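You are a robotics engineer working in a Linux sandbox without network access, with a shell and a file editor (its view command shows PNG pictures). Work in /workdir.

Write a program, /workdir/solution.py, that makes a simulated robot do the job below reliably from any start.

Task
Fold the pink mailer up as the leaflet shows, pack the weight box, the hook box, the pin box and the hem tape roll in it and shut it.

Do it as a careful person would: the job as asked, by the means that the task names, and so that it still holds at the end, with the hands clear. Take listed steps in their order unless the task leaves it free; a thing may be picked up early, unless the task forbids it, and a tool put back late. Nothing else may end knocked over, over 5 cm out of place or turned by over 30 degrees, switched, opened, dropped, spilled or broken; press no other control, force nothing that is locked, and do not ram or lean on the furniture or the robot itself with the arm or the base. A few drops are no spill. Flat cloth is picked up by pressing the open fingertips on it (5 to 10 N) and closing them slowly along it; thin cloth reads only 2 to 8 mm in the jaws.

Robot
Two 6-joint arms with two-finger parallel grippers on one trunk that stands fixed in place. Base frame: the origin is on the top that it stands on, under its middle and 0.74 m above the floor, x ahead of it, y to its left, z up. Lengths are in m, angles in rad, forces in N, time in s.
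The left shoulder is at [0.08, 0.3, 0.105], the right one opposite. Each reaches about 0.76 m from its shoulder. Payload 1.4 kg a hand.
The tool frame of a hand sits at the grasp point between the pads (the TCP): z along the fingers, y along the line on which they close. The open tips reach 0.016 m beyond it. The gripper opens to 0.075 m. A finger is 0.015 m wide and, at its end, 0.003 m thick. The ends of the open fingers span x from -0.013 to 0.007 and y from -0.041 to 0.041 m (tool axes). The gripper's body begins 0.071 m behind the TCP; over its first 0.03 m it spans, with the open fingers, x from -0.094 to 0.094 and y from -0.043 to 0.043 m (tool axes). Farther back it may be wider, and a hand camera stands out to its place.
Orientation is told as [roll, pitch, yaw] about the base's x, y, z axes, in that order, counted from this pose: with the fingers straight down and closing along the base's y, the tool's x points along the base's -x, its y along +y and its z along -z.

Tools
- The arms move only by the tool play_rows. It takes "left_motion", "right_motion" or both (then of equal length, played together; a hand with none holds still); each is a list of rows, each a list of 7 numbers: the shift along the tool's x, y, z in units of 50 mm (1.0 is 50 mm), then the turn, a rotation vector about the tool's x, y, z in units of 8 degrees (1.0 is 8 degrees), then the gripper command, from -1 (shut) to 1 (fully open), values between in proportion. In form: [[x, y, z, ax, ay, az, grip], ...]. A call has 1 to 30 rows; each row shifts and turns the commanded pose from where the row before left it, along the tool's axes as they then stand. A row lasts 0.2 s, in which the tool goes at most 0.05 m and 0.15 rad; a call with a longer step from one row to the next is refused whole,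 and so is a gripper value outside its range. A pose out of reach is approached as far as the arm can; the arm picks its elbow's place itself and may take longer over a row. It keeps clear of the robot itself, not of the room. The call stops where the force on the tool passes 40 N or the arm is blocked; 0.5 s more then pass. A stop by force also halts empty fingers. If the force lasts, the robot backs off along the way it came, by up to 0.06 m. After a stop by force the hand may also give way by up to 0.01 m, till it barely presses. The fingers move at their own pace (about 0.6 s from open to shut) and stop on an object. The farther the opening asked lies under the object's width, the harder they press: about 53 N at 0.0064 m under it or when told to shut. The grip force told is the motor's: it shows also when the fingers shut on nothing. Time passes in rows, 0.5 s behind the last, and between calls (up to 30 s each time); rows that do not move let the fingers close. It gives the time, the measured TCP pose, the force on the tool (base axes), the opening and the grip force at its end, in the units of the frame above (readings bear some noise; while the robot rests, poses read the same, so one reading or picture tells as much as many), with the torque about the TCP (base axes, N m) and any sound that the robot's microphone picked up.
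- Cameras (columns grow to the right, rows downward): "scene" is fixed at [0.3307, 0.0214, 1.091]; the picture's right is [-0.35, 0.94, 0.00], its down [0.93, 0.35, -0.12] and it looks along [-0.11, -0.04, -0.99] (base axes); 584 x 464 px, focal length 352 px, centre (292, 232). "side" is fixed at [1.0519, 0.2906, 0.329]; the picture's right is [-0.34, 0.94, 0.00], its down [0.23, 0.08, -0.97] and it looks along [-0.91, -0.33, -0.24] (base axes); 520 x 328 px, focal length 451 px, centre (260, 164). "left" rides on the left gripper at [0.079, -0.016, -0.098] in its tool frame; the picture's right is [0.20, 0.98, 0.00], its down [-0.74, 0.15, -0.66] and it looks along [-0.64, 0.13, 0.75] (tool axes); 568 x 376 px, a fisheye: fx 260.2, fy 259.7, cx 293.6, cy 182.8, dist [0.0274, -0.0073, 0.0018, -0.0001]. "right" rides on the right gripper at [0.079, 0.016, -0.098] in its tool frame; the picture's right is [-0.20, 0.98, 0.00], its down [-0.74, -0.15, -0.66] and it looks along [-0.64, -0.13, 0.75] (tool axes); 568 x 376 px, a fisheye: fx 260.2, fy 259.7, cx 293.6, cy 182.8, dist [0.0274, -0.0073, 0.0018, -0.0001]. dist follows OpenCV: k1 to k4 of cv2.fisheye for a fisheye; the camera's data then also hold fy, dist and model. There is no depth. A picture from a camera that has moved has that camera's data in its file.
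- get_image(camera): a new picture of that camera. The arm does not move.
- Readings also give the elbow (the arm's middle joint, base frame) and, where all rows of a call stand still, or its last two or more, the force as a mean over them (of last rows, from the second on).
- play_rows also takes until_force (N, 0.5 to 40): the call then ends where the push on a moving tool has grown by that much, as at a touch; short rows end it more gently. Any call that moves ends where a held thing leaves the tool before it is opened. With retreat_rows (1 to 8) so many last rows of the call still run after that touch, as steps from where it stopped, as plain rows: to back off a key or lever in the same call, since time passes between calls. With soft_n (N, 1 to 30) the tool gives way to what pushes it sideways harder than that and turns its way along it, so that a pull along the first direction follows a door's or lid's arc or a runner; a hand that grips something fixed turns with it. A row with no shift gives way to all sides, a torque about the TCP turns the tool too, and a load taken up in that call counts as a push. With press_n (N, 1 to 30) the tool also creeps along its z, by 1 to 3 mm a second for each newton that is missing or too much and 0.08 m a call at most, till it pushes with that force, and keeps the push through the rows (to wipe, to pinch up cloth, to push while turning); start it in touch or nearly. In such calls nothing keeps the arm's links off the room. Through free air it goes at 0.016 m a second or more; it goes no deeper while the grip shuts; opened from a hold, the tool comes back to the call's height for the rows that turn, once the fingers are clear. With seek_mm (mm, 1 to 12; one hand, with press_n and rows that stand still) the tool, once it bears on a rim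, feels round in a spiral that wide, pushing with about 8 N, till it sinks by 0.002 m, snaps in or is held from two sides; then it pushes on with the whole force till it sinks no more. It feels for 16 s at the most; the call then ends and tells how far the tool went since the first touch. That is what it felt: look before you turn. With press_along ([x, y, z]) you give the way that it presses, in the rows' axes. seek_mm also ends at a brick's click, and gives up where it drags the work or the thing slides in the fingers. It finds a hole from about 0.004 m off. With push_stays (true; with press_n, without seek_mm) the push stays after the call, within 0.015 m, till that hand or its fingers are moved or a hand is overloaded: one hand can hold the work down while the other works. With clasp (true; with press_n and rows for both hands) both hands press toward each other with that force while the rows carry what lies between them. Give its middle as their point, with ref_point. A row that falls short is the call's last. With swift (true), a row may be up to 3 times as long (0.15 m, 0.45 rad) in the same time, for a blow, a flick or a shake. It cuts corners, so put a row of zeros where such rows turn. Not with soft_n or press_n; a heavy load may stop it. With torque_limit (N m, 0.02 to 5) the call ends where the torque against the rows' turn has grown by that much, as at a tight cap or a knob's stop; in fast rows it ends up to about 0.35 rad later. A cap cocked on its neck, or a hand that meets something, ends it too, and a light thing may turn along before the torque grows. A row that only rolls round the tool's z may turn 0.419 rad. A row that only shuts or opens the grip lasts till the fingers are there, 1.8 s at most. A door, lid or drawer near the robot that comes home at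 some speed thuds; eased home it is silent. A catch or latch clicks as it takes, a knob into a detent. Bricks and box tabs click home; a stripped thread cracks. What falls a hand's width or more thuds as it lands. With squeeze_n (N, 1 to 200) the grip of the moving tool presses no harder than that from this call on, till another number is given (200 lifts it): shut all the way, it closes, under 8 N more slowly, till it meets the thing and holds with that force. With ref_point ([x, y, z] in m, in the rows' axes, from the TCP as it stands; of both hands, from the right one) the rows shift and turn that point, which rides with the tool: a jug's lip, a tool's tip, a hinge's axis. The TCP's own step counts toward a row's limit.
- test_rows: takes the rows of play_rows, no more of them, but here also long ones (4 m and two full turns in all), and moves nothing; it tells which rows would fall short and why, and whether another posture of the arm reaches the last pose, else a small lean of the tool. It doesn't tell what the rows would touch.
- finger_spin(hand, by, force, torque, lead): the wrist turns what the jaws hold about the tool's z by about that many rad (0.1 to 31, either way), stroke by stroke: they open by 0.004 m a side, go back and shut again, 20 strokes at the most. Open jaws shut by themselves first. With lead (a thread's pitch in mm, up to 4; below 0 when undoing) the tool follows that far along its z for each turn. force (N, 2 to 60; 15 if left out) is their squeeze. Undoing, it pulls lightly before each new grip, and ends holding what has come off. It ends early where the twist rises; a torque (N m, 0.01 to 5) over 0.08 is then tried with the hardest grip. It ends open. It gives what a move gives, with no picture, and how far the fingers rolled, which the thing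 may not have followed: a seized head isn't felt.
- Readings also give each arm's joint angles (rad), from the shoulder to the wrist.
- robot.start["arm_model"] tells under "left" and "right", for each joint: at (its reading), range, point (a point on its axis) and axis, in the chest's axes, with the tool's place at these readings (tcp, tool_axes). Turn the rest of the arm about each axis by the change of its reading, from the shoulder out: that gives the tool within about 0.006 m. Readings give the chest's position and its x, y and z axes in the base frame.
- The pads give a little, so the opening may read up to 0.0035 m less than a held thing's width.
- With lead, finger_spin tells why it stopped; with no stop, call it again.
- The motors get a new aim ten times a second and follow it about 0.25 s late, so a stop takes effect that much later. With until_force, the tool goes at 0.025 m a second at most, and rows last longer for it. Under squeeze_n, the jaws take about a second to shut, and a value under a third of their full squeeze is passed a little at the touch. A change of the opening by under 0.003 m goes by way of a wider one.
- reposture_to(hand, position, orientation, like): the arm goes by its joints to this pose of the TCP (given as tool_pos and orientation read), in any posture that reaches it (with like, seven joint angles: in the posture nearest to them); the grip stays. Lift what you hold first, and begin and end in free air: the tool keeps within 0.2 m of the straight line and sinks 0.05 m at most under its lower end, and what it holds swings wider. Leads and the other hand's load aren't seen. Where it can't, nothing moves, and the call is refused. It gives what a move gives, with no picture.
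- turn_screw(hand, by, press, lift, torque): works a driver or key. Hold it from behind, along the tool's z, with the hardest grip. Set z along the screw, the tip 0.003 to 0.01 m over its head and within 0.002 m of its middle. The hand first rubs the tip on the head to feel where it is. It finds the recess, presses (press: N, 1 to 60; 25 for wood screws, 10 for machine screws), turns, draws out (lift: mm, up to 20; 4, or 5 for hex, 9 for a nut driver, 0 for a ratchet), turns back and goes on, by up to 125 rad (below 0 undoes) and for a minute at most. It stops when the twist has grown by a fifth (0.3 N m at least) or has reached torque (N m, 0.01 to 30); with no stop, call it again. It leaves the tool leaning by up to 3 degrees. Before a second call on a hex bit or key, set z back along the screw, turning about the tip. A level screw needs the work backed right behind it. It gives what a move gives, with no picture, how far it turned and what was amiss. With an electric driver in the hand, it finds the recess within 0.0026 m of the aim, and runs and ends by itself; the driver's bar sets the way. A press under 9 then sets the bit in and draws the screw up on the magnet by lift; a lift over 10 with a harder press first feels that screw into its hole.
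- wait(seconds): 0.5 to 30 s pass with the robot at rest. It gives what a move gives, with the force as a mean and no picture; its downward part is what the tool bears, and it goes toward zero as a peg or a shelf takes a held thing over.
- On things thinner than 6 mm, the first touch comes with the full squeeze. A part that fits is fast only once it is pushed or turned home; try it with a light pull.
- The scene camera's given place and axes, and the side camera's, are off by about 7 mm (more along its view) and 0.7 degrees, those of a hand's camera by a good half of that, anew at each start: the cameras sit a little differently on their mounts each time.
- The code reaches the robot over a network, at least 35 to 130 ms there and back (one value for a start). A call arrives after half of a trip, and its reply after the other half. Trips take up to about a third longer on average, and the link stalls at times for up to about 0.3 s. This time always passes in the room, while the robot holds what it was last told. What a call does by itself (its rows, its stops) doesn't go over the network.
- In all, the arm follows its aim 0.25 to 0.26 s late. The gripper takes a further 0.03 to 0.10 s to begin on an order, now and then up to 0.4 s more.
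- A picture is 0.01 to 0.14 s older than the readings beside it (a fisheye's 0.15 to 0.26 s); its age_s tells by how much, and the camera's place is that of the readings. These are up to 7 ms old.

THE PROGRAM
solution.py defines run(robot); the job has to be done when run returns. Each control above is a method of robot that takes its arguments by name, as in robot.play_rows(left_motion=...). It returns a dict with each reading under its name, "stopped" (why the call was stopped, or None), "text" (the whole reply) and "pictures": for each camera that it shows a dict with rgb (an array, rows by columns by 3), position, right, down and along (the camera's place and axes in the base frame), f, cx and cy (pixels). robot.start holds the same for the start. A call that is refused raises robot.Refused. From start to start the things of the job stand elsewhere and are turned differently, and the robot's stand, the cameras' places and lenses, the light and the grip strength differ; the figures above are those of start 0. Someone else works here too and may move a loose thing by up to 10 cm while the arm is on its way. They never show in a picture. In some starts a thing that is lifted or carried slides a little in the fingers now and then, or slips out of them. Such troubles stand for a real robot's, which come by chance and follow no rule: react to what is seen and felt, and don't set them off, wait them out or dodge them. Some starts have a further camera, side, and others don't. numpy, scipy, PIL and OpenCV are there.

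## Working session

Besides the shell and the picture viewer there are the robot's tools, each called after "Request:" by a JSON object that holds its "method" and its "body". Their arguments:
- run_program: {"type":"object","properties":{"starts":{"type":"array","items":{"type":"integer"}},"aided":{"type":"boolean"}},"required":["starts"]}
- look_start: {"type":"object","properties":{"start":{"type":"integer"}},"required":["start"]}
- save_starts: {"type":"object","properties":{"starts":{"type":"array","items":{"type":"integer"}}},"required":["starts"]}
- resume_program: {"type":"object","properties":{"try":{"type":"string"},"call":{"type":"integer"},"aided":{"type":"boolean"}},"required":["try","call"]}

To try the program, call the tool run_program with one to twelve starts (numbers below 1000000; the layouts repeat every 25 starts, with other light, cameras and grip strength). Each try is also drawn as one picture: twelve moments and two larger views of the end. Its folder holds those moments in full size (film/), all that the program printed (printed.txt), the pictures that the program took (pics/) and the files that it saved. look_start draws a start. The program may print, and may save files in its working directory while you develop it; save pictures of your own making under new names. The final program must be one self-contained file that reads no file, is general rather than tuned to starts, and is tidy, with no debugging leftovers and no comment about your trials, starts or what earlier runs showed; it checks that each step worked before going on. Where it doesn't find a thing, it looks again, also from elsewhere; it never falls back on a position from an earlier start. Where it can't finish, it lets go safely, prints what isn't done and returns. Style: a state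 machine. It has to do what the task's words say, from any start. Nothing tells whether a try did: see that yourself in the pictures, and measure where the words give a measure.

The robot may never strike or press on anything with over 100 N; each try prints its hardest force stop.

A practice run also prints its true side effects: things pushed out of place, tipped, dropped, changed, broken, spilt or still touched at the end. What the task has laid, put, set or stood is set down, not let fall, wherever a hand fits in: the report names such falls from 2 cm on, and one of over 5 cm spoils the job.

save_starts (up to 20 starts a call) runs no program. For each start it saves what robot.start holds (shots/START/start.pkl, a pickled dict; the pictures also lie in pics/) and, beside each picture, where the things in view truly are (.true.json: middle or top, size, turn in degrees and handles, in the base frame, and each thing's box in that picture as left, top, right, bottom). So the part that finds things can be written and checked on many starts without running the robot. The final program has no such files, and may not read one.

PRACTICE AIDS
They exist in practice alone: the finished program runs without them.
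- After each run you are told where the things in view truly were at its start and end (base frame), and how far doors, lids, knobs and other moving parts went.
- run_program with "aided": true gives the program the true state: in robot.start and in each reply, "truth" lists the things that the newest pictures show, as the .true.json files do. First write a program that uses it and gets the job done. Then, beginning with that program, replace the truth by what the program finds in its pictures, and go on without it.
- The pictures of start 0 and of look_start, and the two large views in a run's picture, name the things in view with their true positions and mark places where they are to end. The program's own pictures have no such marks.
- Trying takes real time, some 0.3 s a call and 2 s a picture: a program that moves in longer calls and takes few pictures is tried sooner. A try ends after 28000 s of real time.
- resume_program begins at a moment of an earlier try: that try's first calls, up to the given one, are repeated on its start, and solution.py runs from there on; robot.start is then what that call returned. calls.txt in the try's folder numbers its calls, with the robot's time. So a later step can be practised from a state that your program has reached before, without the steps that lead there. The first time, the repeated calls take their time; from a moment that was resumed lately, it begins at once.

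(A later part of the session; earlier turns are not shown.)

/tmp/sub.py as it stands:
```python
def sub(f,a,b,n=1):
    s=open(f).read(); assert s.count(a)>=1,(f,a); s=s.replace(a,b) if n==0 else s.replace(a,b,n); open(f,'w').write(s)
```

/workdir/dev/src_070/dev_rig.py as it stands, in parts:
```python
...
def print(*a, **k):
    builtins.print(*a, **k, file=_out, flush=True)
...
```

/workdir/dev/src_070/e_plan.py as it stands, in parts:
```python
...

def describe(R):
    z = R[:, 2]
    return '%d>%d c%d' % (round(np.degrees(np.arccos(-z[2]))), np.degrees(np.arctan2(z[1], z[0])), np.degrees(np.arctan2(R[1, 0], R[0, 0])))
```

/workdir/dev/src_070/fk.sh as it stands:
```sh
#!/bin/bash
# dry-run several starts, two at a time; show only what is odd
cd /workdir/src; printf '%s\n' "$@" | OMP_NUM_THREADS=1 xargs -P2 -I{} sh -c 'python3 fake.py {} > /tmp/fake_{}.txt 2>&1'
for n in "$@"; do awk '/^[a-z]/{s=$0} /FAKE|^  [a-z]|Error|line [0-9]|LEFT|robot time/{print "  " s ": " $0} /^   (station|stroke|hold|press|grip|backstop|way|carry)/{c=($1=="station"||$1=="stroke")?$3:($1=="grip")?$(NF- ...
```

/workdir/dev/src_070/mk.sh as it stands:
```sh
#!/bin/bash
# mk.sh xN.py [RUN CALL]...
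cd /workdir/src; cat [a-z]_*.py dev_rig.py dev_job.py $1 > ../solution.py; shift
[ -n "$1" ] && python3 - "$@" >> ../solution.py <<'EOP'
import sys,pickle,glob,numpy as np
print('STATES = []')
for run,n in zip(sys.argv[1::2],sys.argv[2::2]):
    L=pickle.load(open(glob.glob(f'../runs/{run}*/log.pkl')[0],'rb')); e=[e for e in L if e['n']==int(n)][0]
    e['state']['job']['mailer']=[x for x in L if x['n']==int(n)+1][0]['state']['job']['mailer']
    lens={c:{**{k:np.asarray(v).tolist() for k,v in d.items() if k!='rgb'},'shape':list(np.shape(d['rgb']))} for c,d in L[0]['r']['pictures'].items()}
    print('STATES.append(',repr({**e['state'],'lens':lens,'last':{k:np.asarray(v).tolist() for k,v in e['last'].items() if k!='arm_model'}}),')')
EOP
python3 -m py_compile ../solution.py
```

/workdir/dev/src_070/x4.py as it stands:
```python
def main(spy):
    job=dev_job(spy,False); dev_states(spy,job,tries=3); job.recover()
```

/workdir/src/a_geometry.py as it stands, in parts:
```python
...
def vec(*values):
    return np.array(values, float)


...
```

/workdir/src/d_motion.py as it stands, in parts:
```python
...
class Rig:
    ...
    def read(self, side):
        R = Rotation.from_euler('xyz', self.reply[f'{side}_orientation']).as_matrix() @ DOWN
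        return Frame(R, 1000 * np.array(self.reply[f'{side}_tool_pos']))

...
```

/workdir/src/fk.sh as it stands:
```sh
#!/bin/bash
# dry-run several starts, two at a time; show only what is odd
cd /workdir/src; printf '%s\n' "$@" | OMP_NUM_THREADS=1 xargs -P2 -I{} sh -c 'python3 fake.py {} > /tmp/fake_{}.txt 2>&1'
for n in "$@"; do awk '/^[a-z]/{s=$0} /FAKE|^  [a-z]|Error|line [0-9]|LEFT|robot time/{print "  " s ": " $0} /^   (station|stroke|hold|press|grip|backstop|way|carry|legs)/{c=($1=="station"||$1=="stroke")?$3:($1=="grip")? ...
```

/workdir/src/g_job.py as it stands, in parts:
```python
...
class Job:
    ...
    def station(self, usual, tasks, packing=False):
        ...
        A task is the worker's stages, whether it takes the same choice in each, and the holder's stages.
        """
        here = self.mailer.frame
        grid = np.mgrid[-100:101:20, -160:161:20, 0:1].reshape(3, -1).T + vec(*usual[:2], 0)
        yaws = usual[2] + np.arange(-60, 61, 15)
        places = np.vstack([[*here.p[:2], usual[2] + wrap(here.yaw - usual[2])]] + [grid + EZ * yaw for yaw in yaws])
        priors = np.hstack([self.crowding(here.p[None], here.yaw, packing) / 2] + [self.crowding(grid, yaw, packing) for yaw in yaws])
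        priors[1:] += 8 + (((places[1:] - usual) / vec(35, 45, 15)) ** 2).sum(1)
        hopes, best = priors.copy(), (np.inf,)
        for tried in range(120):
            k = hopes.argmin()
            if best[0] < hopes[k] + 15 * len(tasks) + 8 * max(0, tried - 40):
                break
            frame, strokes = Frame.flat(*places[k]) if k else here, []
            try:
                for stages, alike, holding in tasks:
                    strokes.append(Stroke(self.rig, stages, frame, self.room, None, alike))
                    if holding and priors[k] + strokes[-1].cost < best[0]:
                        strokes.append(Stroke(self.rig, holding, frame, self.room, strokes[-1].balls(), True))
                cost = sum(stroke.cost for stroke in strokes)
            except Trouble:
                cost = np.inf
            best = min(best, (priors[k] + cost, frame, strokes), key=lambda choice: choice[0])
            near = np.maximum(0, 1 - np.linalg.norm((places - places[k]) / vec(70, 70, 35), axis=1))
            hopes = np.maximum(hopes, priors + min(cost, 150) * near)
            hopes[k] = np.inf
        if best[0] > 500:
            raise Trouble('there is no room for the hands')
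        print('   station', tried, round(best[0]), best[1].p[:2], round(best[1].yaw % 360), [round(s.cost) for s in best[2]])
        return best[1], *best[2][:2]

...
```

```bash
cd /workdir/src; cat d_sight.py d_things.py
```

```text
# ---------------------------------------------------------------- seeing the mailer

FIELD = np.radians(60)
UNLIKELY = 1200.0
POST = np.array([(0, 0, 12, 47), (0, 0, 45, 36)] + [(0, 0, z, 25) for z in range(70, 700, 22)], float)
FOOT_BALLS = np.array([(base[0] + x, base[1] + y, 0, 24) for base in BASE.values()
                       for x in (-20, 20) for y in range(-80, 81, 20)], float)
FINGER_ENDS = np.array([(4.5, -39.8, 15), (4.5, 39.8, 15)])
# A hand camera's offsets: the shift and turn of its mount, the joints' bias and the shift of the arm's foot.
CALIBRATION_DOUBT = {'scene': np.r_[5, 5, 9, np.radians([0.42] * 3)],
                     **dict.fromkeys(SIDES, np.r_[[3.0] * 3, np.radians([0.3] * 3 + [2.0] * 6), [2.5] * 3])}


class Picture:
    """A picture, its lens and the camera's place."""

    def __init__(self, camera, data):
        self.camera, self.rgb = camera, np.asarray(data['rgb'], np.float32)
        axes = Rotation.from_matrix(np.column_stack([data['right'], data['down'], data['along']])).as_matrix()
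        self.place = self.reported = Frame(axes, 1000 * np.array(data['position']))
        self.focal, self.centre = vec(data['f'], data.get('fy', data['f'])), vec(data['cx'], data['cy'])
        self.fisheye = np.r_[data['dist'][::-1], 1] if data.get('model') == 'fisheye' else None
        self.shape = self.rgb.shape[:2]
        red, green, blue = cv2.split(cv2.GaussianBlur(self.rgb, (0, 0), 0.6))
        clipped = (red > 248) & (green < 222) & (blue > 0.86 * green)
        self.glaring = camera != 'scene'
        self.tint = (np.where(clipped, np.maximum(red, 1.4 * green), red) + blue - 2 * green) / (0.25 * green + 25)
        self.tint += np.clip((blue - 0.9 * green) / 10, 0, 1) * np.clip((green - 205) / 20, 0, 1) * (red > 246) * self.glaring
        self.pink = np.clip((self.tint - 0.15) / 0.45, 0, 1) * (red < 3.2 * green + 25)
        self.hidden = (red < 60) & (np.abs(self.tint) < 0.3)
        self.wobble = np.r_[[0.4] * 3, np.radians([0.03] * 3)] if camera == 'scene' else np.r_[[3.2] * 3, np.radians([0.6] * 3)]

    def project(self, points, place=None):
        local = (place or self.place).local(points)
        if self.fisheye is None:
            return local[..., :2] / local[..., 2:] * self.focal + self.centre
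        off = np.hypot(local[..., 0], local[..., 1]) + 1e-9
        angle = np.minimum(np.arctan2(off, local[..., 2]), 2.2)
        return local[..., :2] * (angle * np.polyval(self.fisheye, angle ** 2) / off)[..., None] * self.focal + self.centre

    def hide(self, balls):
        """Mark where balls (centre and radius) of the robot may hide something, and what lies outside the lens's field."""
        mask = np.zeros(self.shape, np.uint8)
        if self.fisheye is not None:
            cv2.circle(mask, tuple(int(v) for v in self.centre), int(FIELD * self.focal[0]) + 100, 1, 200)
        local = self.place.local(balls[:, :3])
        away = np.linalg.norm(local, axis=1)
        seen = (away > balls[:, 3] + 25) & (local[:, 2] > 0.1 * away)
        spread = np.tan(np.arcsin(balls[seen, 3] / away[seen])) * (1 if self.fisheye is not None else (away / local[:, 2])[seen])
        for (u, v), radius in zip(self.project(balls[seen, :3]), spread * self.focal[0]):
            cv2.circle(mask, (round(u), round(v)), round(radius) + 2, 1, -1)
        self.covered = mask > 0
        self.hidden = (cv2.dilate(self.hidden.astype(np.uint8), np.ones((3, 3))) | mask) > 0
        self.evidence = np.where(self.hidden & (self.pink < 0.8), 0, 2 * self.pink - 1).astype(np.float32)

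    def sample(self, image, pixels, outside=0):
        pixels = np.float32(pixels).reshape(len(pixels), -1, 2)
        return cv2.remap(image, pixels, None, cv2.INTER_LINEAR, borderMode=cv2.BORDER_CONSTANT, borderValue=outside)

    def from_above(self, frame, half_size, step):
        """Pixels of a grid on a level plane, x along the columns and y along the rows."""
        x, y = np.meshgrid(*(np.arange(-half, half + step / 2, step) for half in half_size))
        return np.float32(self.project(frame(np.dstack([x, y, 0 * x]))))

    def grain(self, point):
        """The size (mm) of a pixel at a point."""
        return np.linalg.norm(point - self.place.p) / self.focal[0]


def edge_marks(spacing):
    """Points along the panels' edges on the flat blank, the edges' directions there, and the panels' numbers."""
    marks = [(a + (b - a) * share, unit(b - a), number) for number, panel in enumerate(PANELS.values())
             for a, b in zip(panel.outline, np.roll(panel.outline, -1, 0))
             for count in [int(np.linalg.norm(b - a) / spacing) + 1] for share in (np.arange(count) + 0.5) / count]
    return [np.array(column) for column in zip(*marks)]


def carried_by(crease, name):
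    return name is not None and (name == crease or carried_by(crease, PANELS[name].parent))


MARKS, MARK_WAYS, MARK_PANELS = edge_marks(7)
CARRIED = np.array([[carried_by(crease, name) for crease in CREASES] for name in PANELS])
RIMS = np.vstack([panel.rim for panel in PANELS.values()])
RIM_PANELS = np.concatenate([[number] * len(panel.rim) for number, panel in enumerate(PANELS.values())])
RIM_ENDS = np.flatnonzero(np.diff(RIM_PANELS)) + 1


def stacked_frames(mailer):
    frames = mailer.panel_frames().values()
    return np.array([frame.R for frame in frames]), np.array([frame.p for frame in frames])


def card_rims(mailer, depth=0.0):
    R, p = stacked_frames(mailer)
    return np.einsum('nij,nj->ni', R[RIM_PANELS], RIMS + EZ * depth) + p[RIM_PANELS]


def silhouette(picture, rims, place=None):
    mask = np.zeros(picture.shape, np.uint8)
    for points in rims:
        for outline in np.split(np.int32(np.round(picture.project(points, place) * 16)), RIM_ENDS):
            cv2.fillPoly(mask, [outline], 1, cv2.LINE_4, 4)
    return mask


def overlap(picture, rims, place=None):
    """How much more pink than other things (square mm) there is where the mailer would be."""
    mask = silhouette(picture, [rims], place)
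    return cv2.mean(picture.evidence, mask)[0] * cv2.countNonZero(mask) * picture.grain(rims[0]) ** 2


def agreement(picture, mailer):
    """The share of the mailer's unhidden outline that is filled with pink, from -1 to 1."""
    evidence = picture.evidence[silhouette(picture, [card_rims(mailer)]) > 0]
    return evidence.sum() / (np.abs(evidence).sum() + 1e-9)


def climb(score, start, doubt, rounds=(1, 0.7, 0.35)):
    """Values near the start for which the score is high, found one at a time."""
    def gain(values):
        return score(values) - 60 * (((values - start) / np.maximum(doubt, 1e-9)) ** 2).sum()

    best, most = start, gain(start)
    for scale in rounds:
        for k in np.flatnonzero(doubt):
            trials = [best + np.eye(len(best))[k] * doubt[k] * scale * share for share in (-2, -1.2, -0.5, 0.5, 1.2, 2)]
            most, best = max([(most, best)] + [(gain(trial), trial) for trial in trials], key=lambda pair: pair[0])
    return best


def outline_errors(picture, mailer, reach):
    """How far (pixels) the pink region's edge lies from the mailer's outline, with the weight of each finding,
    and how the outline moves with the mailer's values and with the camera's place."""
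    R, p = stacked_frames(mailer)
    points = np.einsum('nij,nj->ni', R[MARK_PANELS], MARKS) + p[MARK_PANELS]
    pixels = picture.project(points)
    slopes = np.stack([picture.project(points + axis * 0.1) - pixels for axis in np.eye(3)], 2) * 10
    along = np.einsum('nij,njk,nk->ni', slopes, R[MARK_PANELS], MARK_WAYS)
    length = np.linalg.norm(along, axis=1) + 1e-9
    across = along[:, ::-1] * [1, -1] / length[:, None]
    mark, across = np.tile(np.arange(len(MARKS)), 2), np.vstack([across, -across])
    slope = np.einsum('ni,nij->nj', across, slopes[mark])
    pixels = pixels[mark] + across * np.abs((slope * R[MARK_PANELS[mark], :, 2]).sum(1, keepdims=True)) * CARD / 2
    mask = np.float32(silhouette(picture, [card_rims(mailer, depth) for depth in (-CARD / 2, CARD / 2)]))
    free = picture.sample(mask, pixels[:, None] + across[:, None] * vec(2.2, 4.5)[:, None], 1).max(1) < 0.3
    mark, across, slope, pixels = mark[free], across[free], slope[free], pixels[free]
    if not len(mark):
        return np.zeros(0), np.zeros(0), np.zeros((0, 3 + len(CREASES))), np.zeros((0, 6))

    steps = np.arange(-reach - 3, reach + 3.1, 0.5)
    line = pixels[:, None] + across[:, None] * steps[:, None]
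    pink, hidden = picture.sample(picture.pink, line), picture.sample(np.float32(picture.hidden), line, 1)
    drop = (pink[:, 3:-9] - pink[:, 9:-3]) * (np.maximum(hidden[:, 9:-3], hidden[:, 12:]) < 0.3)
    best = (drop * np.exp(-(steps[6:-6] / reach) ** 2 / 2)).argmax(1)
    rows = np.arange(len(best))[:, None]
    tint = picture.sample(picture.tint, line)[rows, best[:, None] + np.arange(13)]
    fall = np.maximum(tint[:, :-2] - tint[:, 2:], 0) ** 2 + 1e-9
    errors = steps[best + 6] + fall @ np.arange(-2.5, 2.6, 0.5) / fall.sum(1)
    weights = (drop[rows[:, 0], best] > 0.5) * np.minimum(1, length[mark] * 7 / 8)

    points = points[mark]
    axes = np.einsum('nij,nj->ni', R[1:], [PANELS[name].axis for name in CREASES])
    hinges = np.einsum('nij,nj->ni', R[1:], [PANELS[name].hinge for name in CREASES]) + p[1:]
    folding = (np.cross(points[:, None] - hinges, slope[:, None]) * axes).sum(2) * CARRIED[MARK_PANELS[mark]]
    turning = np.cross(points - mailer.frame.p, slope)[:, 2:]
    return (errors, weights, np.hstack([slope[:, :2], np.radians(np.hstack([turning, folding]))]),
            -np.hstack([slope, np.cross(points - picture.place.p, slope)]))


def nudged(place, nudge):
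    """A place shifted, and turned about itself, in the base's axes."""
    return Frame(turn(nudge[3:]) @ place.R, place.p + nudge[:3])


class Eyes:
    """The cameras, with what is known of the errors in their mounts and in the arms' joints."""

    def __init__(self, rig):
        self.rig = rig
        self.offsets = {camera: np.zeros(len(doubt)) for camera, doubt in CALIBRATION_DOUBT.items()}
        self.fingers = {}
        self.lenses = {side: Picture(side, rig.robot.start['pictures'][side]) for side in SIDES}
        self.mounts = {side: rig.read(side).inverse() @ self.lenses[side].reported for side in SIDES}

    def place(self, picture, offsets):
        if picture.camera == 'scene':
            return nudged(picture.reported, offsets)
        mount = self.mounts[picture.camera]
        joints = joints_of(picture.camera, picture.reported @ mount.inverse())
        return Frame(p=offsets[12:]) @ tool_frame(picture.camera, joints + offsets[6:12]) @ nudged(mount, offsets[:6])

    def find_fingers(self, pictures):
        """Where the open fingers' ends are in a hand's pictures: what stays dark in all of them."""
        side, found = pictures[0].camera, []
        bright = np.max([picture.rgb.sum(2) for picture in pictures], 0)
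        for end in pictures[0].project(FINGER_ENDS, self.mounts[side]):
            grid = np.mgrid[-35:35:0.5, -30:50:0.5].transpose(1, 2, 0) + end
            values = pictures[0].sample(bright, grid)
            finger, behind = np.percentile(values[:, -8:], 8), np.percentile(values, 55)
            patches = cv2.connectedComponents(np.uint8(values < 0.6 * finger + 0.4 * behind))[1]
            dark = grid[patches == 1 + np.bincount(patches[:, -8:].ravel())[1:].argmax()]
            found.append(dark[dark[:, 1] < dark[:, 1].min() + 1.6].mean(0))
        self.fingers[side] = np.array(found)

    def finger_errors(self, side):
        """How far (pixels) the fingers' ends are from where they should show, and how they move with the offsets."""
        offsets = self.offsets[side]
        here, *there = (self.lenses[side].project(FINGER_ENDS, nudged(self.mounts[side], (offsets + step)[:6])).ravel()
                        for step in np.eye(len(offsets) + 1, len(offsets), -1) * 1e-4)
        return self.fingers[side].ravel() - here, (np.array(there) - here).T * 1e4

    def take(self, camera, data=None):
        picture = Picture(camera, data or self.rig.call('get_image', camera=camera)['pictures'][camera])
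        picture.place = self.place(picture, self.offsets[camera])
        arms = [np.c_[arm_balls(side, self.rig.joints(side), self.rig.gap(side))[0], RADII + (1 if side == camera else 6)]
                for side in SIDES]
        if camera != 'scene':
            own = SIDES.index(camera)
            tool = picture.place @ nudged(self.mounts[camera], self.offsets[camera][:6]).inverse()
            arms[own] = np.c_[tool(hand_balls(camera, self.rig.gap(camera))[0]),
                              RADII[:HAND_COUNT] + 1][:-len(CAMERA)]
        picture.hide(np.vstack(arms + [POST, FOOT_BALLS]))
        return picture

    def calibration_slopes(self, picture):
        """How the camera's place changes with each of its offsets."""
        offsets = self.offsets[picture.camera]
        here = self.place(picture, offsets)
        there = [self.place(picture, offsets + step) for step in np.eye(len(offsets)) * 1e-4]
        return np.array([np.r_[place.p - here.p, turn_vector(place.R @ here.R.T)] for place in there]).T * 1e4

    def settle(self, pictures, mailer, expected, doubt, calibrating=False, reaches=(9, 7, 5, 4, 3, 3, 3)):
        """Fit the mailer's outline to the pictures' edges, and with `calibrating` the cameras' and joints' offsets too.

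        Each picture's place may wobble a little. Returns the mailer and how uncertain each of its values remains.
        """
        cameras = list(self.offsets) if calibrating else []
        doubts = [doubt] + [CALIBRATION_DOUBT[camera] for camera in cameras] + [picture.wobble for picture in pictures]
        spans = np.split(np.arange(sum(map(len, doubts))), np.cumsum([len(part) for part in doubts])[:-1])
        prior = np.diag(1 / np.maximum(np.concatenate(doubts), 1e-4) ** 2)
        for reach in reaches:
            centres = [self.place(picture, self.offsets[picture.camera]) for picture in pictures]
            wobbles = [np.r_[picture.place.p - centre.p, turn_vector(picture.place.R @ centre.R.T)]
                       for picture, centre in zip(pictures, centres)]
            now = np.concatenate([mailer.values - expected.values] + [self.offsets[camera] for camera in cameras] + wobbles)
            now[2] = wrap(now[2])
            findings = []
            for picture, span in zip(pictures, spans[1 + len(cameras):]):
                errors, weights, by_mailer, by_camera = outline_errors(picture, mailer, reach)
                slopes = np.zeros((len(errors), len(now)))
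                slopes[:, spans[0]], slopes[:, span] = by_mailer, by_camera
                if calibrating:
                    slopes[:, spans[1 + cameras.index(picture.camera)]] = by_camera @ self.calibration_slopes(picture)
                findings.append((errors, weights, slopes))
            for side in self.fingers if calibrating else ():
                errors, slopes = self.finger_errors(side)
                findings.append((errors / 5, np.full(4, 100.0), slopes / 5 @ np.eye(len(now))[spans[1 + cameras.index(side)]]))
            errors, weights, slopes = (np.concatenate(column) for column in zip(*findings))
            step = np.zeros(len(now))
            for _ in range(4):
                trusted = slopes.T * weights / (1 + ((errors - slopes @ step) / (reach / 3)) ** 2) / 1.5 ** 2
                information = trusted @ slopes + prior
                step = np.linalg.solve(information, trusted @ errors - prior @ now)
            mailer = Mailer.of(mailer.values + step[spans[0]])
            for camera, span in zip(cameras, spans[1:]):
                self.offsets[camera] = self.offsets[camera] + step[span]
            for picture, wobble, span in zip(pictures, wobbles, spans[1 + len(cameras):]):
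                picture.place = nudged(self.place(picture, self.offsets[picture.camera]), wobble + step[span])
        self.note = [(round(float(w.sum())), round(float(np.median(np.abs(e[w > 0]))), 2) if w.any() else None) for e, w, _ in findings]
        return mailer, np.sqrt(np.diag(np.linalg.inv(information)))[spans[0]]

    def search(self, picture, mailer, yaws):
        """The place anywhere in the scene picture at which the mailer, folded as it is, fits best."""
        small, best = cv2.resize(picture.evidence, None, fx=0.5, fy=0.5, interpolation=cv2.INTER_AREA), (-np.inf,)
        padded = cv2.copyMakeBorder(small, *[60] * 4, cv2.BORDER_CONSTANT)
        middle = picture.place.p - picture.place.R[:, 2] * picture.place.p[2] / picture.place.R[2, 2]
        for yaw in yaws:
            mask = silhouette(picture, [card_rims(mailer.moved(Frame.flat(*middle[:2], yaw)))])
            left, top, width, height = cv2.boundingRect(mask)
            stamp = cv2.resize(np.float32(mask[top:top + height, left:left + width]), None, fx=0.5, fy=0.5, interpolation=cv2.INTER_AREA)
            _, score, _, corner = cv2.minMaxLoc(cv2.matchTemplate(padded, stamp, cv2.TM_CCORR))
            best = max(best, (score, yaw, *(picture.project(middle) + 2 * (vec(*corner) - 60) - (left, top))))
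        ray = picture.place.R @ np.r_[(best[2:] - picture.centre) / picture.focal, 1]
        return mailer.moved(Frame.flat(*(picture.place.p - ray * picture.place.p[2] / ray[2])[:2], best[1]))

    def fit(self, pictures, guesses, doubt):
        """The mailer as the pictures show it, near the best of some guesses; the first guess is the likeliest."""
        def score(values):
            rims = card_rims(Mailer.of(values))
            return sum(overlap(picture, rims) for picture in pictures)

        coarse = np.where(doubt > np.r_[3, 3, 1.5, [5] * len(CREASES)], doubt, 0)
        found = [climb(score, guess.values, coarse) for guess in guesses]
        best = np.argmax([score(values) - UNLIKELY * bool(rank) for rank, values in enumerate(found)])
        mailer = Mailer.of(found[best])
        rims = card_rims(mailer)
        for picture in pictures:
            if picture.camera != 'scene':
                centre = self.place(picture, self.offsets[picture.camera])
                shift = climb(lambda shift: overlap(picture, rims, Frame(p=shift) @ centre), np.zeros(3), picture.wobble[:3])
                picture.place = Frame(p=shift) @ centre
        return self.settle(pictures, mailer, guesses[best], doubt)[0]

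    def track(self, pictures, guesses, doubt):
        """Like `fit`, but the mailer is looked for all over the table if it is not where it should be."""
        scene, mailer = pictures[0], self.fit(pictures, guesses, doubt)
        self.more = round(agreement(scene, mailer), 2)
        if agreement(scene, mailer) < 0.88:
            yaws = guesses[0].frame.yaw + np.arange(-60, 61, 8)
            elsewhere = [self.search(scene, guess, yaws) for guess in guesses]
            other = self.fit(pictures, elsewhere, np.r_[12, 12, 5, np.where(doubt[3:] > 5, 20, doubt[3:])])
            gain = overlap(scene, card_rims(other)) - overlap(scene, card_rims(mailer))
            return other if gain > UNLIKELY else self.fit(pictures, guesses, doubt)
        return mailer

    def moved(self, earlier, later, mailer):
        """Whether the mailer lies elsewhere in the later of two scene pictures."""
        before, after = (self.fit([scene], [mailer], np.r_[20, 20, 6, [0] * len(CREASES)]) for scene in (earlier, later))
        return agreement(later, after) < 0.8 or np.abs(card_rims(after) - card_rims(before)).max() > 6

    def stray(self, picture):
        """How far a fitted picture shows its hand's fingertips to be from where the joints put them."""
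        centre = self.place(picture, self.offsets[picture.camera])
        tip = (centre @ self.mounts[picture.camera].inverse())(TIP)
        return picture.place(centre.local(tip)) - tip

    def inform_arm(self, side, stray=0.0):
        self.rig.correct(side, self.offsets[side][6:12], self.offsets[side][12:] + stray)

    def calibrate(self, pictures, blank):
        """Find the errors of cameras and joints from pictures of the flat blank."""
        rims = card_rims(blank)
        for side in SIDES:
            self.find_fingers([picture for picture in pictures if picture.camera == side])
        for picture in pictures:
            if picture.camera != 'scene':
                def turned(degrees):
                    return picture.place @ Frame(turn(np.radians(degrees)))
                picture.place = turned(climb(lambda degrees: overlap(picture, rims, turned(degrees)), np.zeros(3), np.full(3, 4.0),
                                             (1, 0.6, 0.4, 0.2)))
        doubt = np.r_[20, 20, 2, [0] * len(CREASES)]
        wobbles = [picture.wobble * (1 if picture.camera == 'scene' else 0.35) for picture in pictures]
        for picture in pictures:
            picture.wobble = np.r_[[15.0] * 3, np.radians([5.0] * 3)]
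            self.settle([picture], blank, blank, 0 * doubt, reaches=(14, 10, 7, 5, 4))
        for picture, wobble in zip(pictures, wobbles):
            picture.wobble = wobble
        blank, _ = self.settle(pictures, blank, blank, doubt, True, (6, 6, 5, 4, 3, 3))
        for side in SIDES:
            self.inform_arm(side)
        return blank

    def showing(self, side, pose, points):
        """The share of some points that a hand's camera would have in clear view from a pose."""
        lens = self.lenses[side]
        u, v = (lens.project(points, pose @ self.mounts[side]) - lens.centre).T
        return np.mean((v > 15 - lens.centre[1]) & (v < 15 + 0.5 * np.abs(u)) & (np.hypot(u, v) < 0.95 * FIELD * lens.focal[0]))


# ---------------------------------------------------------------- seeing the table and the things on it

TRAY_SIZE, TRAY_FLOOR, TRAY_RIM = (205, 160), 5.0, 9.0
MAT_MARGIN = 13.0


def ramp(values, low, high):
    return np.clip((values - low) / (high - low), 0, 1)


def colour_share(picture, colour):
    """How much each pixel looks like a colour, from 0 to 1."""
    bright = picture.rgb.max(2) + 8
    red, green, blue = cv2.split(picture.rgb / bright[..., None])
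    tests = {'green': lambda: ramp(green - np.maximum(red, blue), 0, 0.08),
             'wood': lambda: ramp(green - blue, 0.08, 0.16) * ramp(red - green, 0.04, 0.12),
             'blue': lambda: ramp(blue - np.maximum(red, 0.8 * green), 0.08, 0.22),
             'yellow': lambda: ramp(green - blue, 0.3, 0.45) * ramp(red - green, -0.1, -0.03),
             'red': lambda: ramp(red - green, 0.33, 0.48) * ramp(green - blue, 0.25, 0.15),
             'white': lambda: ramp(blue, 0.57, 0.69) * ramp(np.minimum(red, green), 0.76, 0.82) * ramp(bright, 80, 130)}
    return np.float32(tests[colour]())


def plan_view(pictures, colours, frame, half_size, step):
    """The colours on a level plane, as the pictures show it between them."""
    total, count = 0, 1e-6
    for picture in pictures:
        pixels = picture.from_above(frame, half_size, step)
        seen = picture.sample(np.float32(~picture.covered), pixels)[..., None]
        total = total + seen * np.dstack([picture.sample(colour_share(picture, colour), pixels) for colour in colours])
        count = count + seen
    return np.float32(total / count)


def locate(pictures, colours, pattern, centre, reach, rounded=False):
    """How well a pattern fits at best within reach of a point, and its placement there.

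    The pattern gives, for points (x, y), a list of regions with the weight of each colour in them.
    """
    half = max(pattern.size) * 0.6 + 22
    frame, yaws = Frame(p=centre), np.arange(0, 360, 10)
    for step in (max(pattern.size) / 36, max(pattern.size) / 100):
        count = int(half / step)
        plan = plan_view(pictures, colours, frame, [(count + int(reach / step)) * step] * 2, step)
        y, x = np.mgrid[-count:count + 1, -count:count + 1] * step
        best = (-np.inf,)
        for yaw in yaws[:1] if rounded else yaws:
            regions = pattern(x * cosd(yaw) + y * sind(yaw), y * cosd(yaw) - x * sind(yaw))
            stamp = sum(region[..., None] / region.sum() * vec(*weights) for region, weights in regions)
            _, score, _, corner = cv2.minMaxLoc(cv2.matchTemplate(plan, np.float32(stamp), cv2.TM_CCORR))
            best = max(best, (score, yaw, *corner))
        frame = Frame(p=frame(np.r_[(vec(*best[2:]) - int(reach / step)) * step, 0]))
        reach, yaws = 3 * step, best[1] + np.arange(-8, 8.1, 1)
    return best[0], Frame(about(EZ, best[1]), frame.p)


class Pattern:
    """What a thing of a size looks like from above."""

    def __init__(self, kind, size):
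        self.kind, self.size = kind, size[:2]

    def __call__(self, x, y):
        length, width = self.size
        beyond = np.maximum(np.abs(x) - length / 2, np.abs(y) - width / 2)
        inside, around = beyond < 0, (beyond > 1) & (beyond < 9)
        if self.kind == 'tray':
            return [(inside & (beyond > -12), (0.3, -0.3)), (inside, (0.2, -0.5)), (around, (-0.3, 0.5))]
        if self.kind == 'ring':
            radius = np.hypot(x, y) / length
            return [((radius > 0.27) & (radius < 0.49), (1,)), (radius < 0.22, (-0.6,)), ((radius > 0.52) & (radius < 0.68), (-0.6,))]
        if self.kind == 'underside':
            return [(inside, (0.8, -0.5)), (around, (-0.8, 0))]
        label = (np.abs(x) < 0.43 * length) & (y > -0.41 * width) & (y < 0.19 * width)
        return [(label, (-0.4, 0.6)), (inside & ~label, (0.7, -0.3)), (around, (-0.2, -0.1))]


def find_tray(pictures):
    score, frame = locate(pictures, ('wood', 'green'), Pattern('tray', TRAY_SIZE), vec(250, 0, TRAY_RIM), 650)
    if score < 0.45:
        raise Trouble('the tray is not to be seen')
    return Frame.flat(*frame.p[:2], frame.yaw)


def find_edge(pictures, blank):
    """The table's edge in front of the blank, as a frame whose y axis points onto the table."""
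    frame, step = blank @ Frame(p=(0, -260, 0)), 2.0
    green = plan_view(pictures, ['green'], frame, (260, 120), step)[::-1, :, 0]
    rows = np.cumsum(green - 0.5, 0).argmax(0)
    points = np.column_stack([np.arange(len(rows)) * step - 260, 120 - (rows + 0.5) * step])[rows > 0]
    offsets = points[:, 1] - np.arange(-0.2, 0.2, 0.01)[:, None] * points[:, 0]
    lines = (np.abs(offsets[:, ::8, None] - offsets[:, None]) < 3).reshape(-1, len(points))
    if len(points) < 80 or lines.sum(1).max() < 80:
        raise Trouble('the table\'s edge is not to be seen')
    slope, offset = np.polyfit(*points[lines[lines.sum(1).argmax()]].T, 1)
    return frame @ Frame.flat(0, offset - MAT_MARGIN, np.degrees(np.arctan(slope)))


class Notion:
    """A thing to pack: its size and colour, its place in the box and whether the fingers close along its length."""

    def __init__(self, size, colour, place, lengthwise):
        self.size, self.colour, self.place, self.lengthwise = vec(*size), colour, Frame(p=(*place, CARD)), lengthwise
        self.width = size[0] if lengthwise else size[1]
        self.wide, self.shut = min(FULL_GAP, self.width + 24), self.width - 10
        self.round = size[0] == size[1]

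    def find(self, pictures, near, reach):
        """Its placement, with the origin under its middle, if it shows within reach of a point on what it stands on."""
        top = near + EZ * self.size[2]
        colours = ['white'] if self.round else [self.colour, 'white']
        for kind in ['ring'] if self.round else ['label', 'underside']:
            score, frame = locate(pictures, colours, Pattern(kind, self.size), top, reach, self.round)
            self.score = score
            if score > 0.5:
                return Frame(p=-EZ * self.size[2]) @ frame
        return None

    def block(self, frame):
        return frame, self.size * [-0.5, -0.5, 0], self.size * [0.5, 0.5, 1]

    def outline(self):
        """Points round its underside, in its own frame."""
        return np.array([(x, y, 0) for x in (-0.5, 0, 0.5) for y in (-0.5, 0, 0.5)]) * self.size

    def grips(self):
        """Hand poses in the thing's own frame."""
        cameras = (90, -90) if self.lengthwise else (0, 180)
        return [at_tip(lean(camera, tilt, camera), vec(0, 0, self.size[2] - 11))
                for camera in cameras for tilt in (-36, -24, -12, 0, 12)]


NOTIONS = {
    'weight box': Notion((72, 46, 18), 'blue', (-41, 2), False),
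    'hook box': Notion((68, 46, 20), 'yellow', (41, 2), False),
    'pin box': Notion((60, 40, 18), 'red', (-32, -27), True),
    'hem tape roll': Notion((48, 48, 20), 'white', (36, -26), True),
}
```

```bash
cd /workdir/src; cat dev_rig.py fake.py; cat /tmp/r6.py; cat /tmp/sub.py
```

```text
import pickle, builtins, time, base64, zlib, traceback
_out = open('out.txt', 'w')
def print(*a, **k):
    builtins.print(*a, **k, file=_out, flush=True)
np.set_printoptions(precision=1, suppress=True, linewidth=200)
LOG = []; LOOKS = []; STATE = None; STATES = []
SHORT = {n: ''.join(w[0] for w in n.split()) if n != 'lid' else 'lid' for n in CREASES}
def plain(o):
    """Objects as builtins, so that they pickle anywhere."""
    if isinstance(o,(Frame,Mailer,Aim)): return ('@',type(o).__name__,plain(o.__dict__))
    if isinstance(o,Grip): return ('@','Grip',all_grips().index(o))
    if isinstance(o,np.ndarray): return ('@','a',o.tolist())
    if isinstance(o,np.generic): return o.item()
    if isinstance(o,dict): return {k:plain(v) for k,v in o.items()}
    if isinstance(o,(list,tuple)): return type(o)(plain(v) for v in o)
    return o
def unplain(o):
    if isinstance(o,tuple) and o[:1]==('@',):
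        if o[1]=='a': return np.array(o[2])
        if o[1]=='Grip': return all_grips()[o[2]]
        x=object.__new__(globals()[o[1]]); x.__dict__.update(unplain(o[2])); return x
    if isinstance(o,dict): return {k:unplain(v) for k,v in o.items()}
    if isinstance(o,(list,tuple)): return type(o)(unplain(v) for v in o)
    return o
def all_grips(): return FRONT_GRIPS+STEEP_GRIPS+sum(EAR_GRIPS.values(),[])+sum(END_GRIPS.values(),[])+sum(TUCK_GRIPS.values(),[])
class Spy:
    """Wraps the robot: logs every call and keeps the newest truth."""
    def __init__(self, robot):
        self.robot, self.start, self.Refused = robot, robot.start, robot.Refused
        self.job = None; self.n = 0; self.angles = dict.fromkeys(CREASES, 0.0); self.things = {}; self.fresh = set(); self.last = robot.start; self.G=Frame(); self.number=0
        if STATE: self.__dict__.update(unplain(STATE['spy'])); self.start={**STATE['last'],**robot.start,'pictures':{c:dict(d,rgb=np.zeros(d['shape'])) for c,d in STATE['lens'].items()}}; self.last=self.start
        self.take(robot.start); LOG.append(dict(n=self.n, name='start', r=self.start))
    def take(self, r):
        for t in r.get('truth') or []:
            self.things[t['name']] = t
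            if t['name'].startswith('pink') and 'now' in t: self.angles[t['name'][12:]] = t['now']; self.fresh.add(t['name'][12:])
    def __getattr__(self, name):
        def call(**kw):
            r = getattr(self.robot, name)(**kw); self.n += 1
            if 'left_tool_pos' in r: self.last = r; self.fresh = set()
            self.take(r); slim={k:v for k,v in r.items() if k not in('truth','text')}
            if name=='get_image': slim['pictures']={c:dict(d,rgb=cv2.imencode('.png',np.asarray(d['rgb']),[cv2.IMWRITE_PNG_COMPRESSION,1])[1].tobytes()) for c,d in r['pictures'].items()}
            LOG.append(dict(n=self.n, name=name, kw=kw, r=slim, last={k:v for k,v in self.last.items() if k not in('truth','text','pictures')}, angles=dict(self.angles), fresh=set(self.fresh), state=self.state()))
            odd = [k + ': ' + str(r[k])[:150] for k in r if not (k.startswith(('left_', 'right_', 'chest')) or 'joints allow' in k or k in ('text', 't', 'truth', 'pictures', 'stopped', 'stops so far', 'arm_model', 'taken'))]
            if r.get('stopped') or odd: print('   !', self.n, r.get('stopped'), odd)
            return r
        return call
    def state(self):
        j=self.job; pick=lambda o,*skip:plain({k:v for k,v in o.__dict__.items() if k not in skip and not callable(v) or isinstance(v,Frame)})
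        return dict(job=pick(j,'rig','eyes'),rig=pick(j.rig,'robot','reply','random'),eyes=pick(j.eyes,'rig','lenses'),
            spy=plain(dict(n=self.n,G=self.G,number=self.number,angles=self.angles,things={k:v for k,v in self.things.items() if k in ('pink mailer','notions order tray') or k in NOTIONS})))
    def mailer(self):
        t = self.things['pink mailer']
        return Mailer(self.G@Frame.flat(t['centre'][0] * 1e3, t['centre'][1] * 1e3, t['yaw']), self.angles)
    def tell(self, tag='', only=None):
        t = self.things.get('pink mailer')
        if t: print(f'  [{self.n} t={self.last["t"]:.0f}] {tag}', [round(v * 1e3) for v in t['centre'][:2]], t['yaw'], 'tilt', t['tilt'], ' '.join(f'{SHORT[k]}={v:.0f}' for k, v in self.angles.items() if abs(v) > 1.5 and k in self.fresh and (only is None or k in only)))
def run(robot):
    global STATE
    if STATES:
        print(list(robot.start))
        if 'left_tool_pos' in robot.start: key=lambda S:sum(np.abs(np.subtract(S['last'][k],robot.start[k])).sum() for k in ('left_tool_pos','right_tool_pos'))
        else: key=lambda S:min(abs(S['lens'][c]['f']-d['f'])+abs(S['lens'][c]['cx']-d['cx']) for c,d in robot.start['pictures'].items())
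        STATE=min(STATES,key=key)
    spy = Spy(robot)
    try:
        main(spy)
    except Exception:
        print(traceback.format_exc()[-900:])
    finally:
        pickle.dump(LOG, open('log.pkl', 'wb')); pickle.dump(LOOKS, open('looks.pkl', 'wb'))
"""Kinematic stand-in for the robot, to dry-run solution.py offline."""
import pickle,sys,numpy as np
exec(open('/workdir/solution.py').read())
import sys; _out=sys.stdout; LOG=type('N',(),{'append':lambda *a:None})()
class Fake:
    class Refused(Exception): pass
    def __init__(self,start):
        self.start=start; self.r=dict(start); rig=Rig(self); self.T={s:rig.read(s) for s in SIDES}; self.r['stopped']=None
    def put(self,s,T,gap):
        q,room=solve_joints(s,T.R,T.p); q=q[0]; m=MIRROR[s]
        if room[0]<-2e-2: print('   FAKE: out of reach',s,np.round(q,2).tolist())
        self.T[s]=T; self.r[s+'_tool_pos']=list(T.p/1e3); self.r[s+'_orientation']=list(Rotation.from_matrix(T.R@DOWN).as_euler('xyz'))
        self.r[s+'_joint angles']=[m*q[0],q[1],0,q[2],q[3],m*q[4]+np.pi/2,m*q[5]]; self.r[s+'_finger_gap']=self.squeeze(s,gap)/1e3
    def squeeze(self,s,gap):
        self.r['heard']='click' if self.kw.get('squeeze_n')==10 else None
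        if not self.r['heard']: del self.r['heard']
        return next((n.width-1 for n in NOTIONS.values() if abs(gap-n.width+10)<1e-3),max(gap,2.5))
    def play_rows(self,left_motion=None,right_motion=None,**kw):
        self.kw=kw; n=len(left_motion or right_motion); worst=1e9; low=1e9
        for k in range(n):
            for s,m in (('left',left_motion),('right',right_motion)):
                if m:
                    r=np.array(m[k]); assert np.linalg.norm(r[:3])<=1 and np.linalg.norm(r[3:6])*np.radians(8)<=.15
                    self.put(s,self.T[s]@Frame(turn(r[3:6]*np.radians(8)),r[:3]*50),(r[6]+1)*37.5)
            rig=Rig.__new__(Rig); rig.reply=self.r; rig.bias=self.job.rig.bias; b={s:arm_balls(s,rig.joints(s),rig.gap(s)) for s in SIDES}
            g=[robot_gaps(b['left'])[0],robot_gaps(b['right'])[0],robot_gaps(b['left'],b['right'])[0]+.01]
            if min(g)<worst: worst=min(g); who=['left','right','both'][np.argmin(g)],k,n,[rig.read(s).p.round().tolist() for s in SIDES]
            low=min(low,*[block_gaps(b[s][:,FINGER_COUNT:HAND_COUNT],RADII[FINGER_COUNT:HAND_COUNT],self.job.room[:2])[0] for s in SIDES])
        if worst<12 or low<3: print('   FAKE: robot gap %.0f, table gap %.0f'%(worst,low),who,[x.name for x in __import__('traceback').extract_stack()][5:-4])
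        self.r['t']+=n*.2+.6; self.r=dict(self.r); return self.r
    def test_rows(self,**kw): self.tests=getattr(self,'tests',0)+1; return {}
    def keep(self,spy):
        if self.name.isdigit(): pickle.dump((spy.state(),{k:v for k,v in self.r.items() if k not in('pictures','truth')}),open(f'/tmp/fk_{self.name}@{spy.number}.pkl','wb'))
    def wait(self,seconds): self.r['t']+=seconds; return self.r
    def get_image(self,camera): return dict(pictures={camera:self.start['pictures'].get(camera)})
def load_start(arg):
    import json,glob
    global STATE
    if '@' in arg:
        STATE,r=pickle.load(open(f'/tmp/fk_{arg}.pkl','rb')); s=load_start(arg.split('@')[0]); s.pop('truth'); STATE.update(last={},lens={c:dict(d,shape=d['rgb'].shape) for c,d in s['pictures'].items()}); return {**s,**r}
    if ':' in arg:
        d,n=arg.split(':'); L=pickle.load(open(glob.glob(f'/workdir/runs/{d}*/log.pkl')[0],'rb')); e=[e for e in L if e['n']==int(n)][0]
        e['state']['job']['mailer']=[x for x in L if x['n']==int(n)+1][0]['state']['job']['mailer']; r={**L[0]['r'],**e['last']}; r.pop('truth',0); STATE={**e['state'],'last':{},'lens':{c:dict(d,shape=np.shape(d['rgb'])) for c,d in r['pictures'].items()}}; return r
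    s=pickle.load(open(f'/workdir/shots/{arg}/start.pkl','rb')); s['truth']=sum([json.load(open(f))['things'] for f in glob.glob(f'/workdir/shots/{arg}/pics/*.true.json')],[]); return s
if __name__=='__main__':
    for a in sys.argv[1:]:
        f=Fake(load_start(a)); t=time.time(); f.name=a
        try: main(Spy(f))
        except Trouble as e: print('TROUBLE',e,[x.name for x in __import__('traceback').extract_tb(e.__traceback__)][2:])
        print(a,'robot time',round(f.r['t']),'cpu',round(time.time()-t,1),'tests',getattr(f,'tests',0))
import sys; sys.argv=['x']; __name__='x'
exec(open('/workdir/src/fake.py').read())
f=Fake(load_start('8@15')); f.name='x'; spy=Spy(f); job=dev_job(spy,False); self=job
winged = self.shape.folded(dict.fromkeys(WINGS, 88))
tasks = [tuck_stages(winged, 'right'), shut_stages(winged.folded(CREASED), 'right')]+[self.tuck_holding(side) for side in SIDES]
for yaw in (255,270,285):
  for x in (230,250,270,290):
    out=[]
    for y in (-60,-40,-20,0,20,40):
        c=[]
        for st in tasks:
            try: c.append(round(Stroke(job.rig,st,Frame.flat(x,y,yaw),job.room,None,True).cost))
            except Trouble: c.append(999)
        out.append('%d:'%job.crowding(vec(x,y,0)[None],yaw)[0]+','.join(map(str,c)))
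    print(yaw,x,' | '.join(out))
def sub(f,a,b,n=1):
    s=open(f).read(); assert s.count(a)>=1,(f,a); s=s.replace(a,b) if n==0 else s.replace(a,b,n); open(f,'w').write(s)
```

```bash
cd /workdir/src; python3 - <<'E'
exec(open('/tmp/sub.py').read())
sub('g_job.py',"""        hopes, best = priors.copy(), (np.inf,)
        for tried in range(120):
            k = hopes.argmin()
            if best[0] < hopes[k] + 15 * len(tasks) + 8 * max(0, tried - 40):
                break
""","""        hopes, best = priors.copy(), (np.inf,)
        for tried in range(160):
            k = hopes.argmin()
            if best[0] < hopes[k] + 12 * len(tasks) + 4 * max(0, tried - 50):
                break
""")
sub('g_job.py',"""(places - places[k]) / vec(70, 70, 35), axis=1))
            hopes = np.maximum(hopes, priors + min(cost, 150) * near)""","""(places - places[k]) / vec(55, 55, 30), axis=1))
            hopes = np.maximum(hopes, priors + min(cost, 0.7 * best[0], 150) * near)""")
E
./mk.sh x4.py; time ./fk.sh 8@15 9@15 16@15 8@9; grep -h station /tmp/fake_8@15.txt /tmp/fake_9@15.txt /tmp/fake_16@15.txt /tmp/fake_8@9.txt
```

```text
 shut the lid: LEFT []
 shut the lid: 8@15 robot time 647 cpu 6.4 tests 1
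 set the box between the arms: station 44 82 [210. 60.] 285 [34, 35, 0, 0]
 shut the lid: LEFT []
 shut the lid: 9@15 robot time 636 cpu 7.6 tests 2
 set the box between the arms: station 57 115 [230. 0.] 270 [75, 31, 0, 0]
 fold the tuck flap: stroke right 75 0 0 0 0 0 1 1 67 0 6 45>96 c-96 | 47>76 c
 shut the lid: LEFT []
 shut the lid: 16@15 robot time 651 cpu 8.0 tests 2
 shut the lid: LEFT []
 shut the lid: 8@9 robot time 647 cpu 8.2 tests 1
   station 2 50 [250. -20.] 270 [12, 29, 0, 0]
   station 44 82 [210.  60.] 285 [34, 35, 0, 0]
   station 57 115 [230.   0.] 270 [75, 31, 0, 0]
   station 1 36 [255. -40.] 240 [0, 2, 5, 1, 20]
   station 2 50 [250. -20.] 270 [12, 29, 0, 0]
real	0m16.854s
user	0m30.724s
sys	0m1.177s
```

```bash
cd /workdir/src; python3 - <<'E'
import re,glob
for f in glob.glob('[a-g]_*.py'):
    out=[]
    for l in open(f).read().split('\n'):
        l=l.rstrip()
        if re.match(r"\s*(print\('   |self\.note =|self\.more =|self\.score =|self\.watch\()",l) and not l.endswith('#DEV'): l+='  #DEV'
        out.append(l)
    open(f,'w').write('\n'.join(out))
exec(open('/tmp/sub.py').read())
s=open('e_plan.py').read(); i=s.index('\n\ndef describe'); d=s[i:]; open('e_plan.py','w').write(s[:i])
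open('dev_rig.py','a').write(d)
E
cat > final.sh <<'E'
#!/bin/bash
# the clean program
cd /workdir/src; cat [a-z]_*.py | grep -v '#DEV$' > ${1:-../solution.py}; python3 -m py_compile ${1:-../solution.py}
E
chmod +x final.sh; ./final.sh /tmp/final.py; grep -n "#DEV" [a-g]_*.py | cut -c1-90; python3 -m pyflakes /tmp/final.py 2>&1 | head; wc /tmp/final.py; awk 'length>130' /tmp/final.py | wc -l; awk 'length>120' /tmp/final.py | wc -l
python3 - <<'E'
import ast,re,collections
s=open('/tmp/final.py').read(); t=ast.parse(s)
names=collections.Counter(re.findall(r'[A-Za-z_][A-Za-z_0-9]*',s))
for n in ast.walk(t):
    if isinstance(n,(ast.FunctionDef,ast.ClassDef)) and names[n.name]<2: print('unused def',n.name)
    if isinstance(n,ast.FunctionDef):
        st={x.id for x in ast.walk(n) if isinstance(x,ast.Name) and isinstance(x.ctx,ast.Store)}|{a.arg for a in n.args.args}
        ld={x.id for x in ast.walk(n) if isinstance(x,ast.Name) and isinstance(x.ctx,ast.Load)}
        u=st-ld-{'_','self'}
        if u: print(n.name,'unused',u)
for n in t.body:
    if isinstance(n,ast.Assign):
        for x in ast.walk(n):
            if isinstance(x,ast.Name) and isinstance(x.ctx,ast.Store) and names[x.id]<2: print('unused const',x.id)
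E
```

```text
d_motion.py:147:            print('   eased', short, {s: round(g.min()) for s, g in gaps.i
d_motion.py:215:                self.watch(lags, extra)  #DEV
d_sight.py:272:        self.note = [(round(float(w.sum())), round(float(np.median(np.abs(e
d_sight.py:310:        self.more = round(agreement(scene, mailer), 2)  #DEV
d_things.py:116:            self.score = score  #DEV
e_plan.py:118:        self.note = ' '.join(str(round(c[k])) for c, k in zip(costs, self.ch
g_job.py:46:        print('   stroke', stroke.side, round(stroke.cost), stroke.note)  #DEV
g_job.py:215:        print('   station', tried, round(best[0]), best[1].p[:2], round(best[
g_job.py:230:        print('   way', round(cost))  #DEV
g_job.py:288:        print('   legs', np.round(ahead.min()), [(s, describe(g.pose.R), g.po
g_job.py:337:        print('   press', round(hold.cost), hold.note)  #DEV
g_job.py:456:        print('   grip', name, costs.min().round(), describe(self.notions[nam
g_job.py:481:            print('   seen', off.p, round(swing), round(NOTIONS[name].score, 
g_job.py:500:            print('   carry', round(way.cost), [round(aim.pose(TIP)[2]) for a
g_job.py:587:        print('   hold', round(hold.cost), hold.note)  #DEV
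g_job.py:637:        print('   backstop', round(hold.cost), hold.note)  #DEV
python3.13: No module named pyflakes
  2344  14495 120070 /tmp/final.py
21
71
unused def __matmul__
follow unused {'attempt'}
way_to unused {'cost'}
drag_to_edge unused {'attempt'}
unused const WALL_HEIGHT
```

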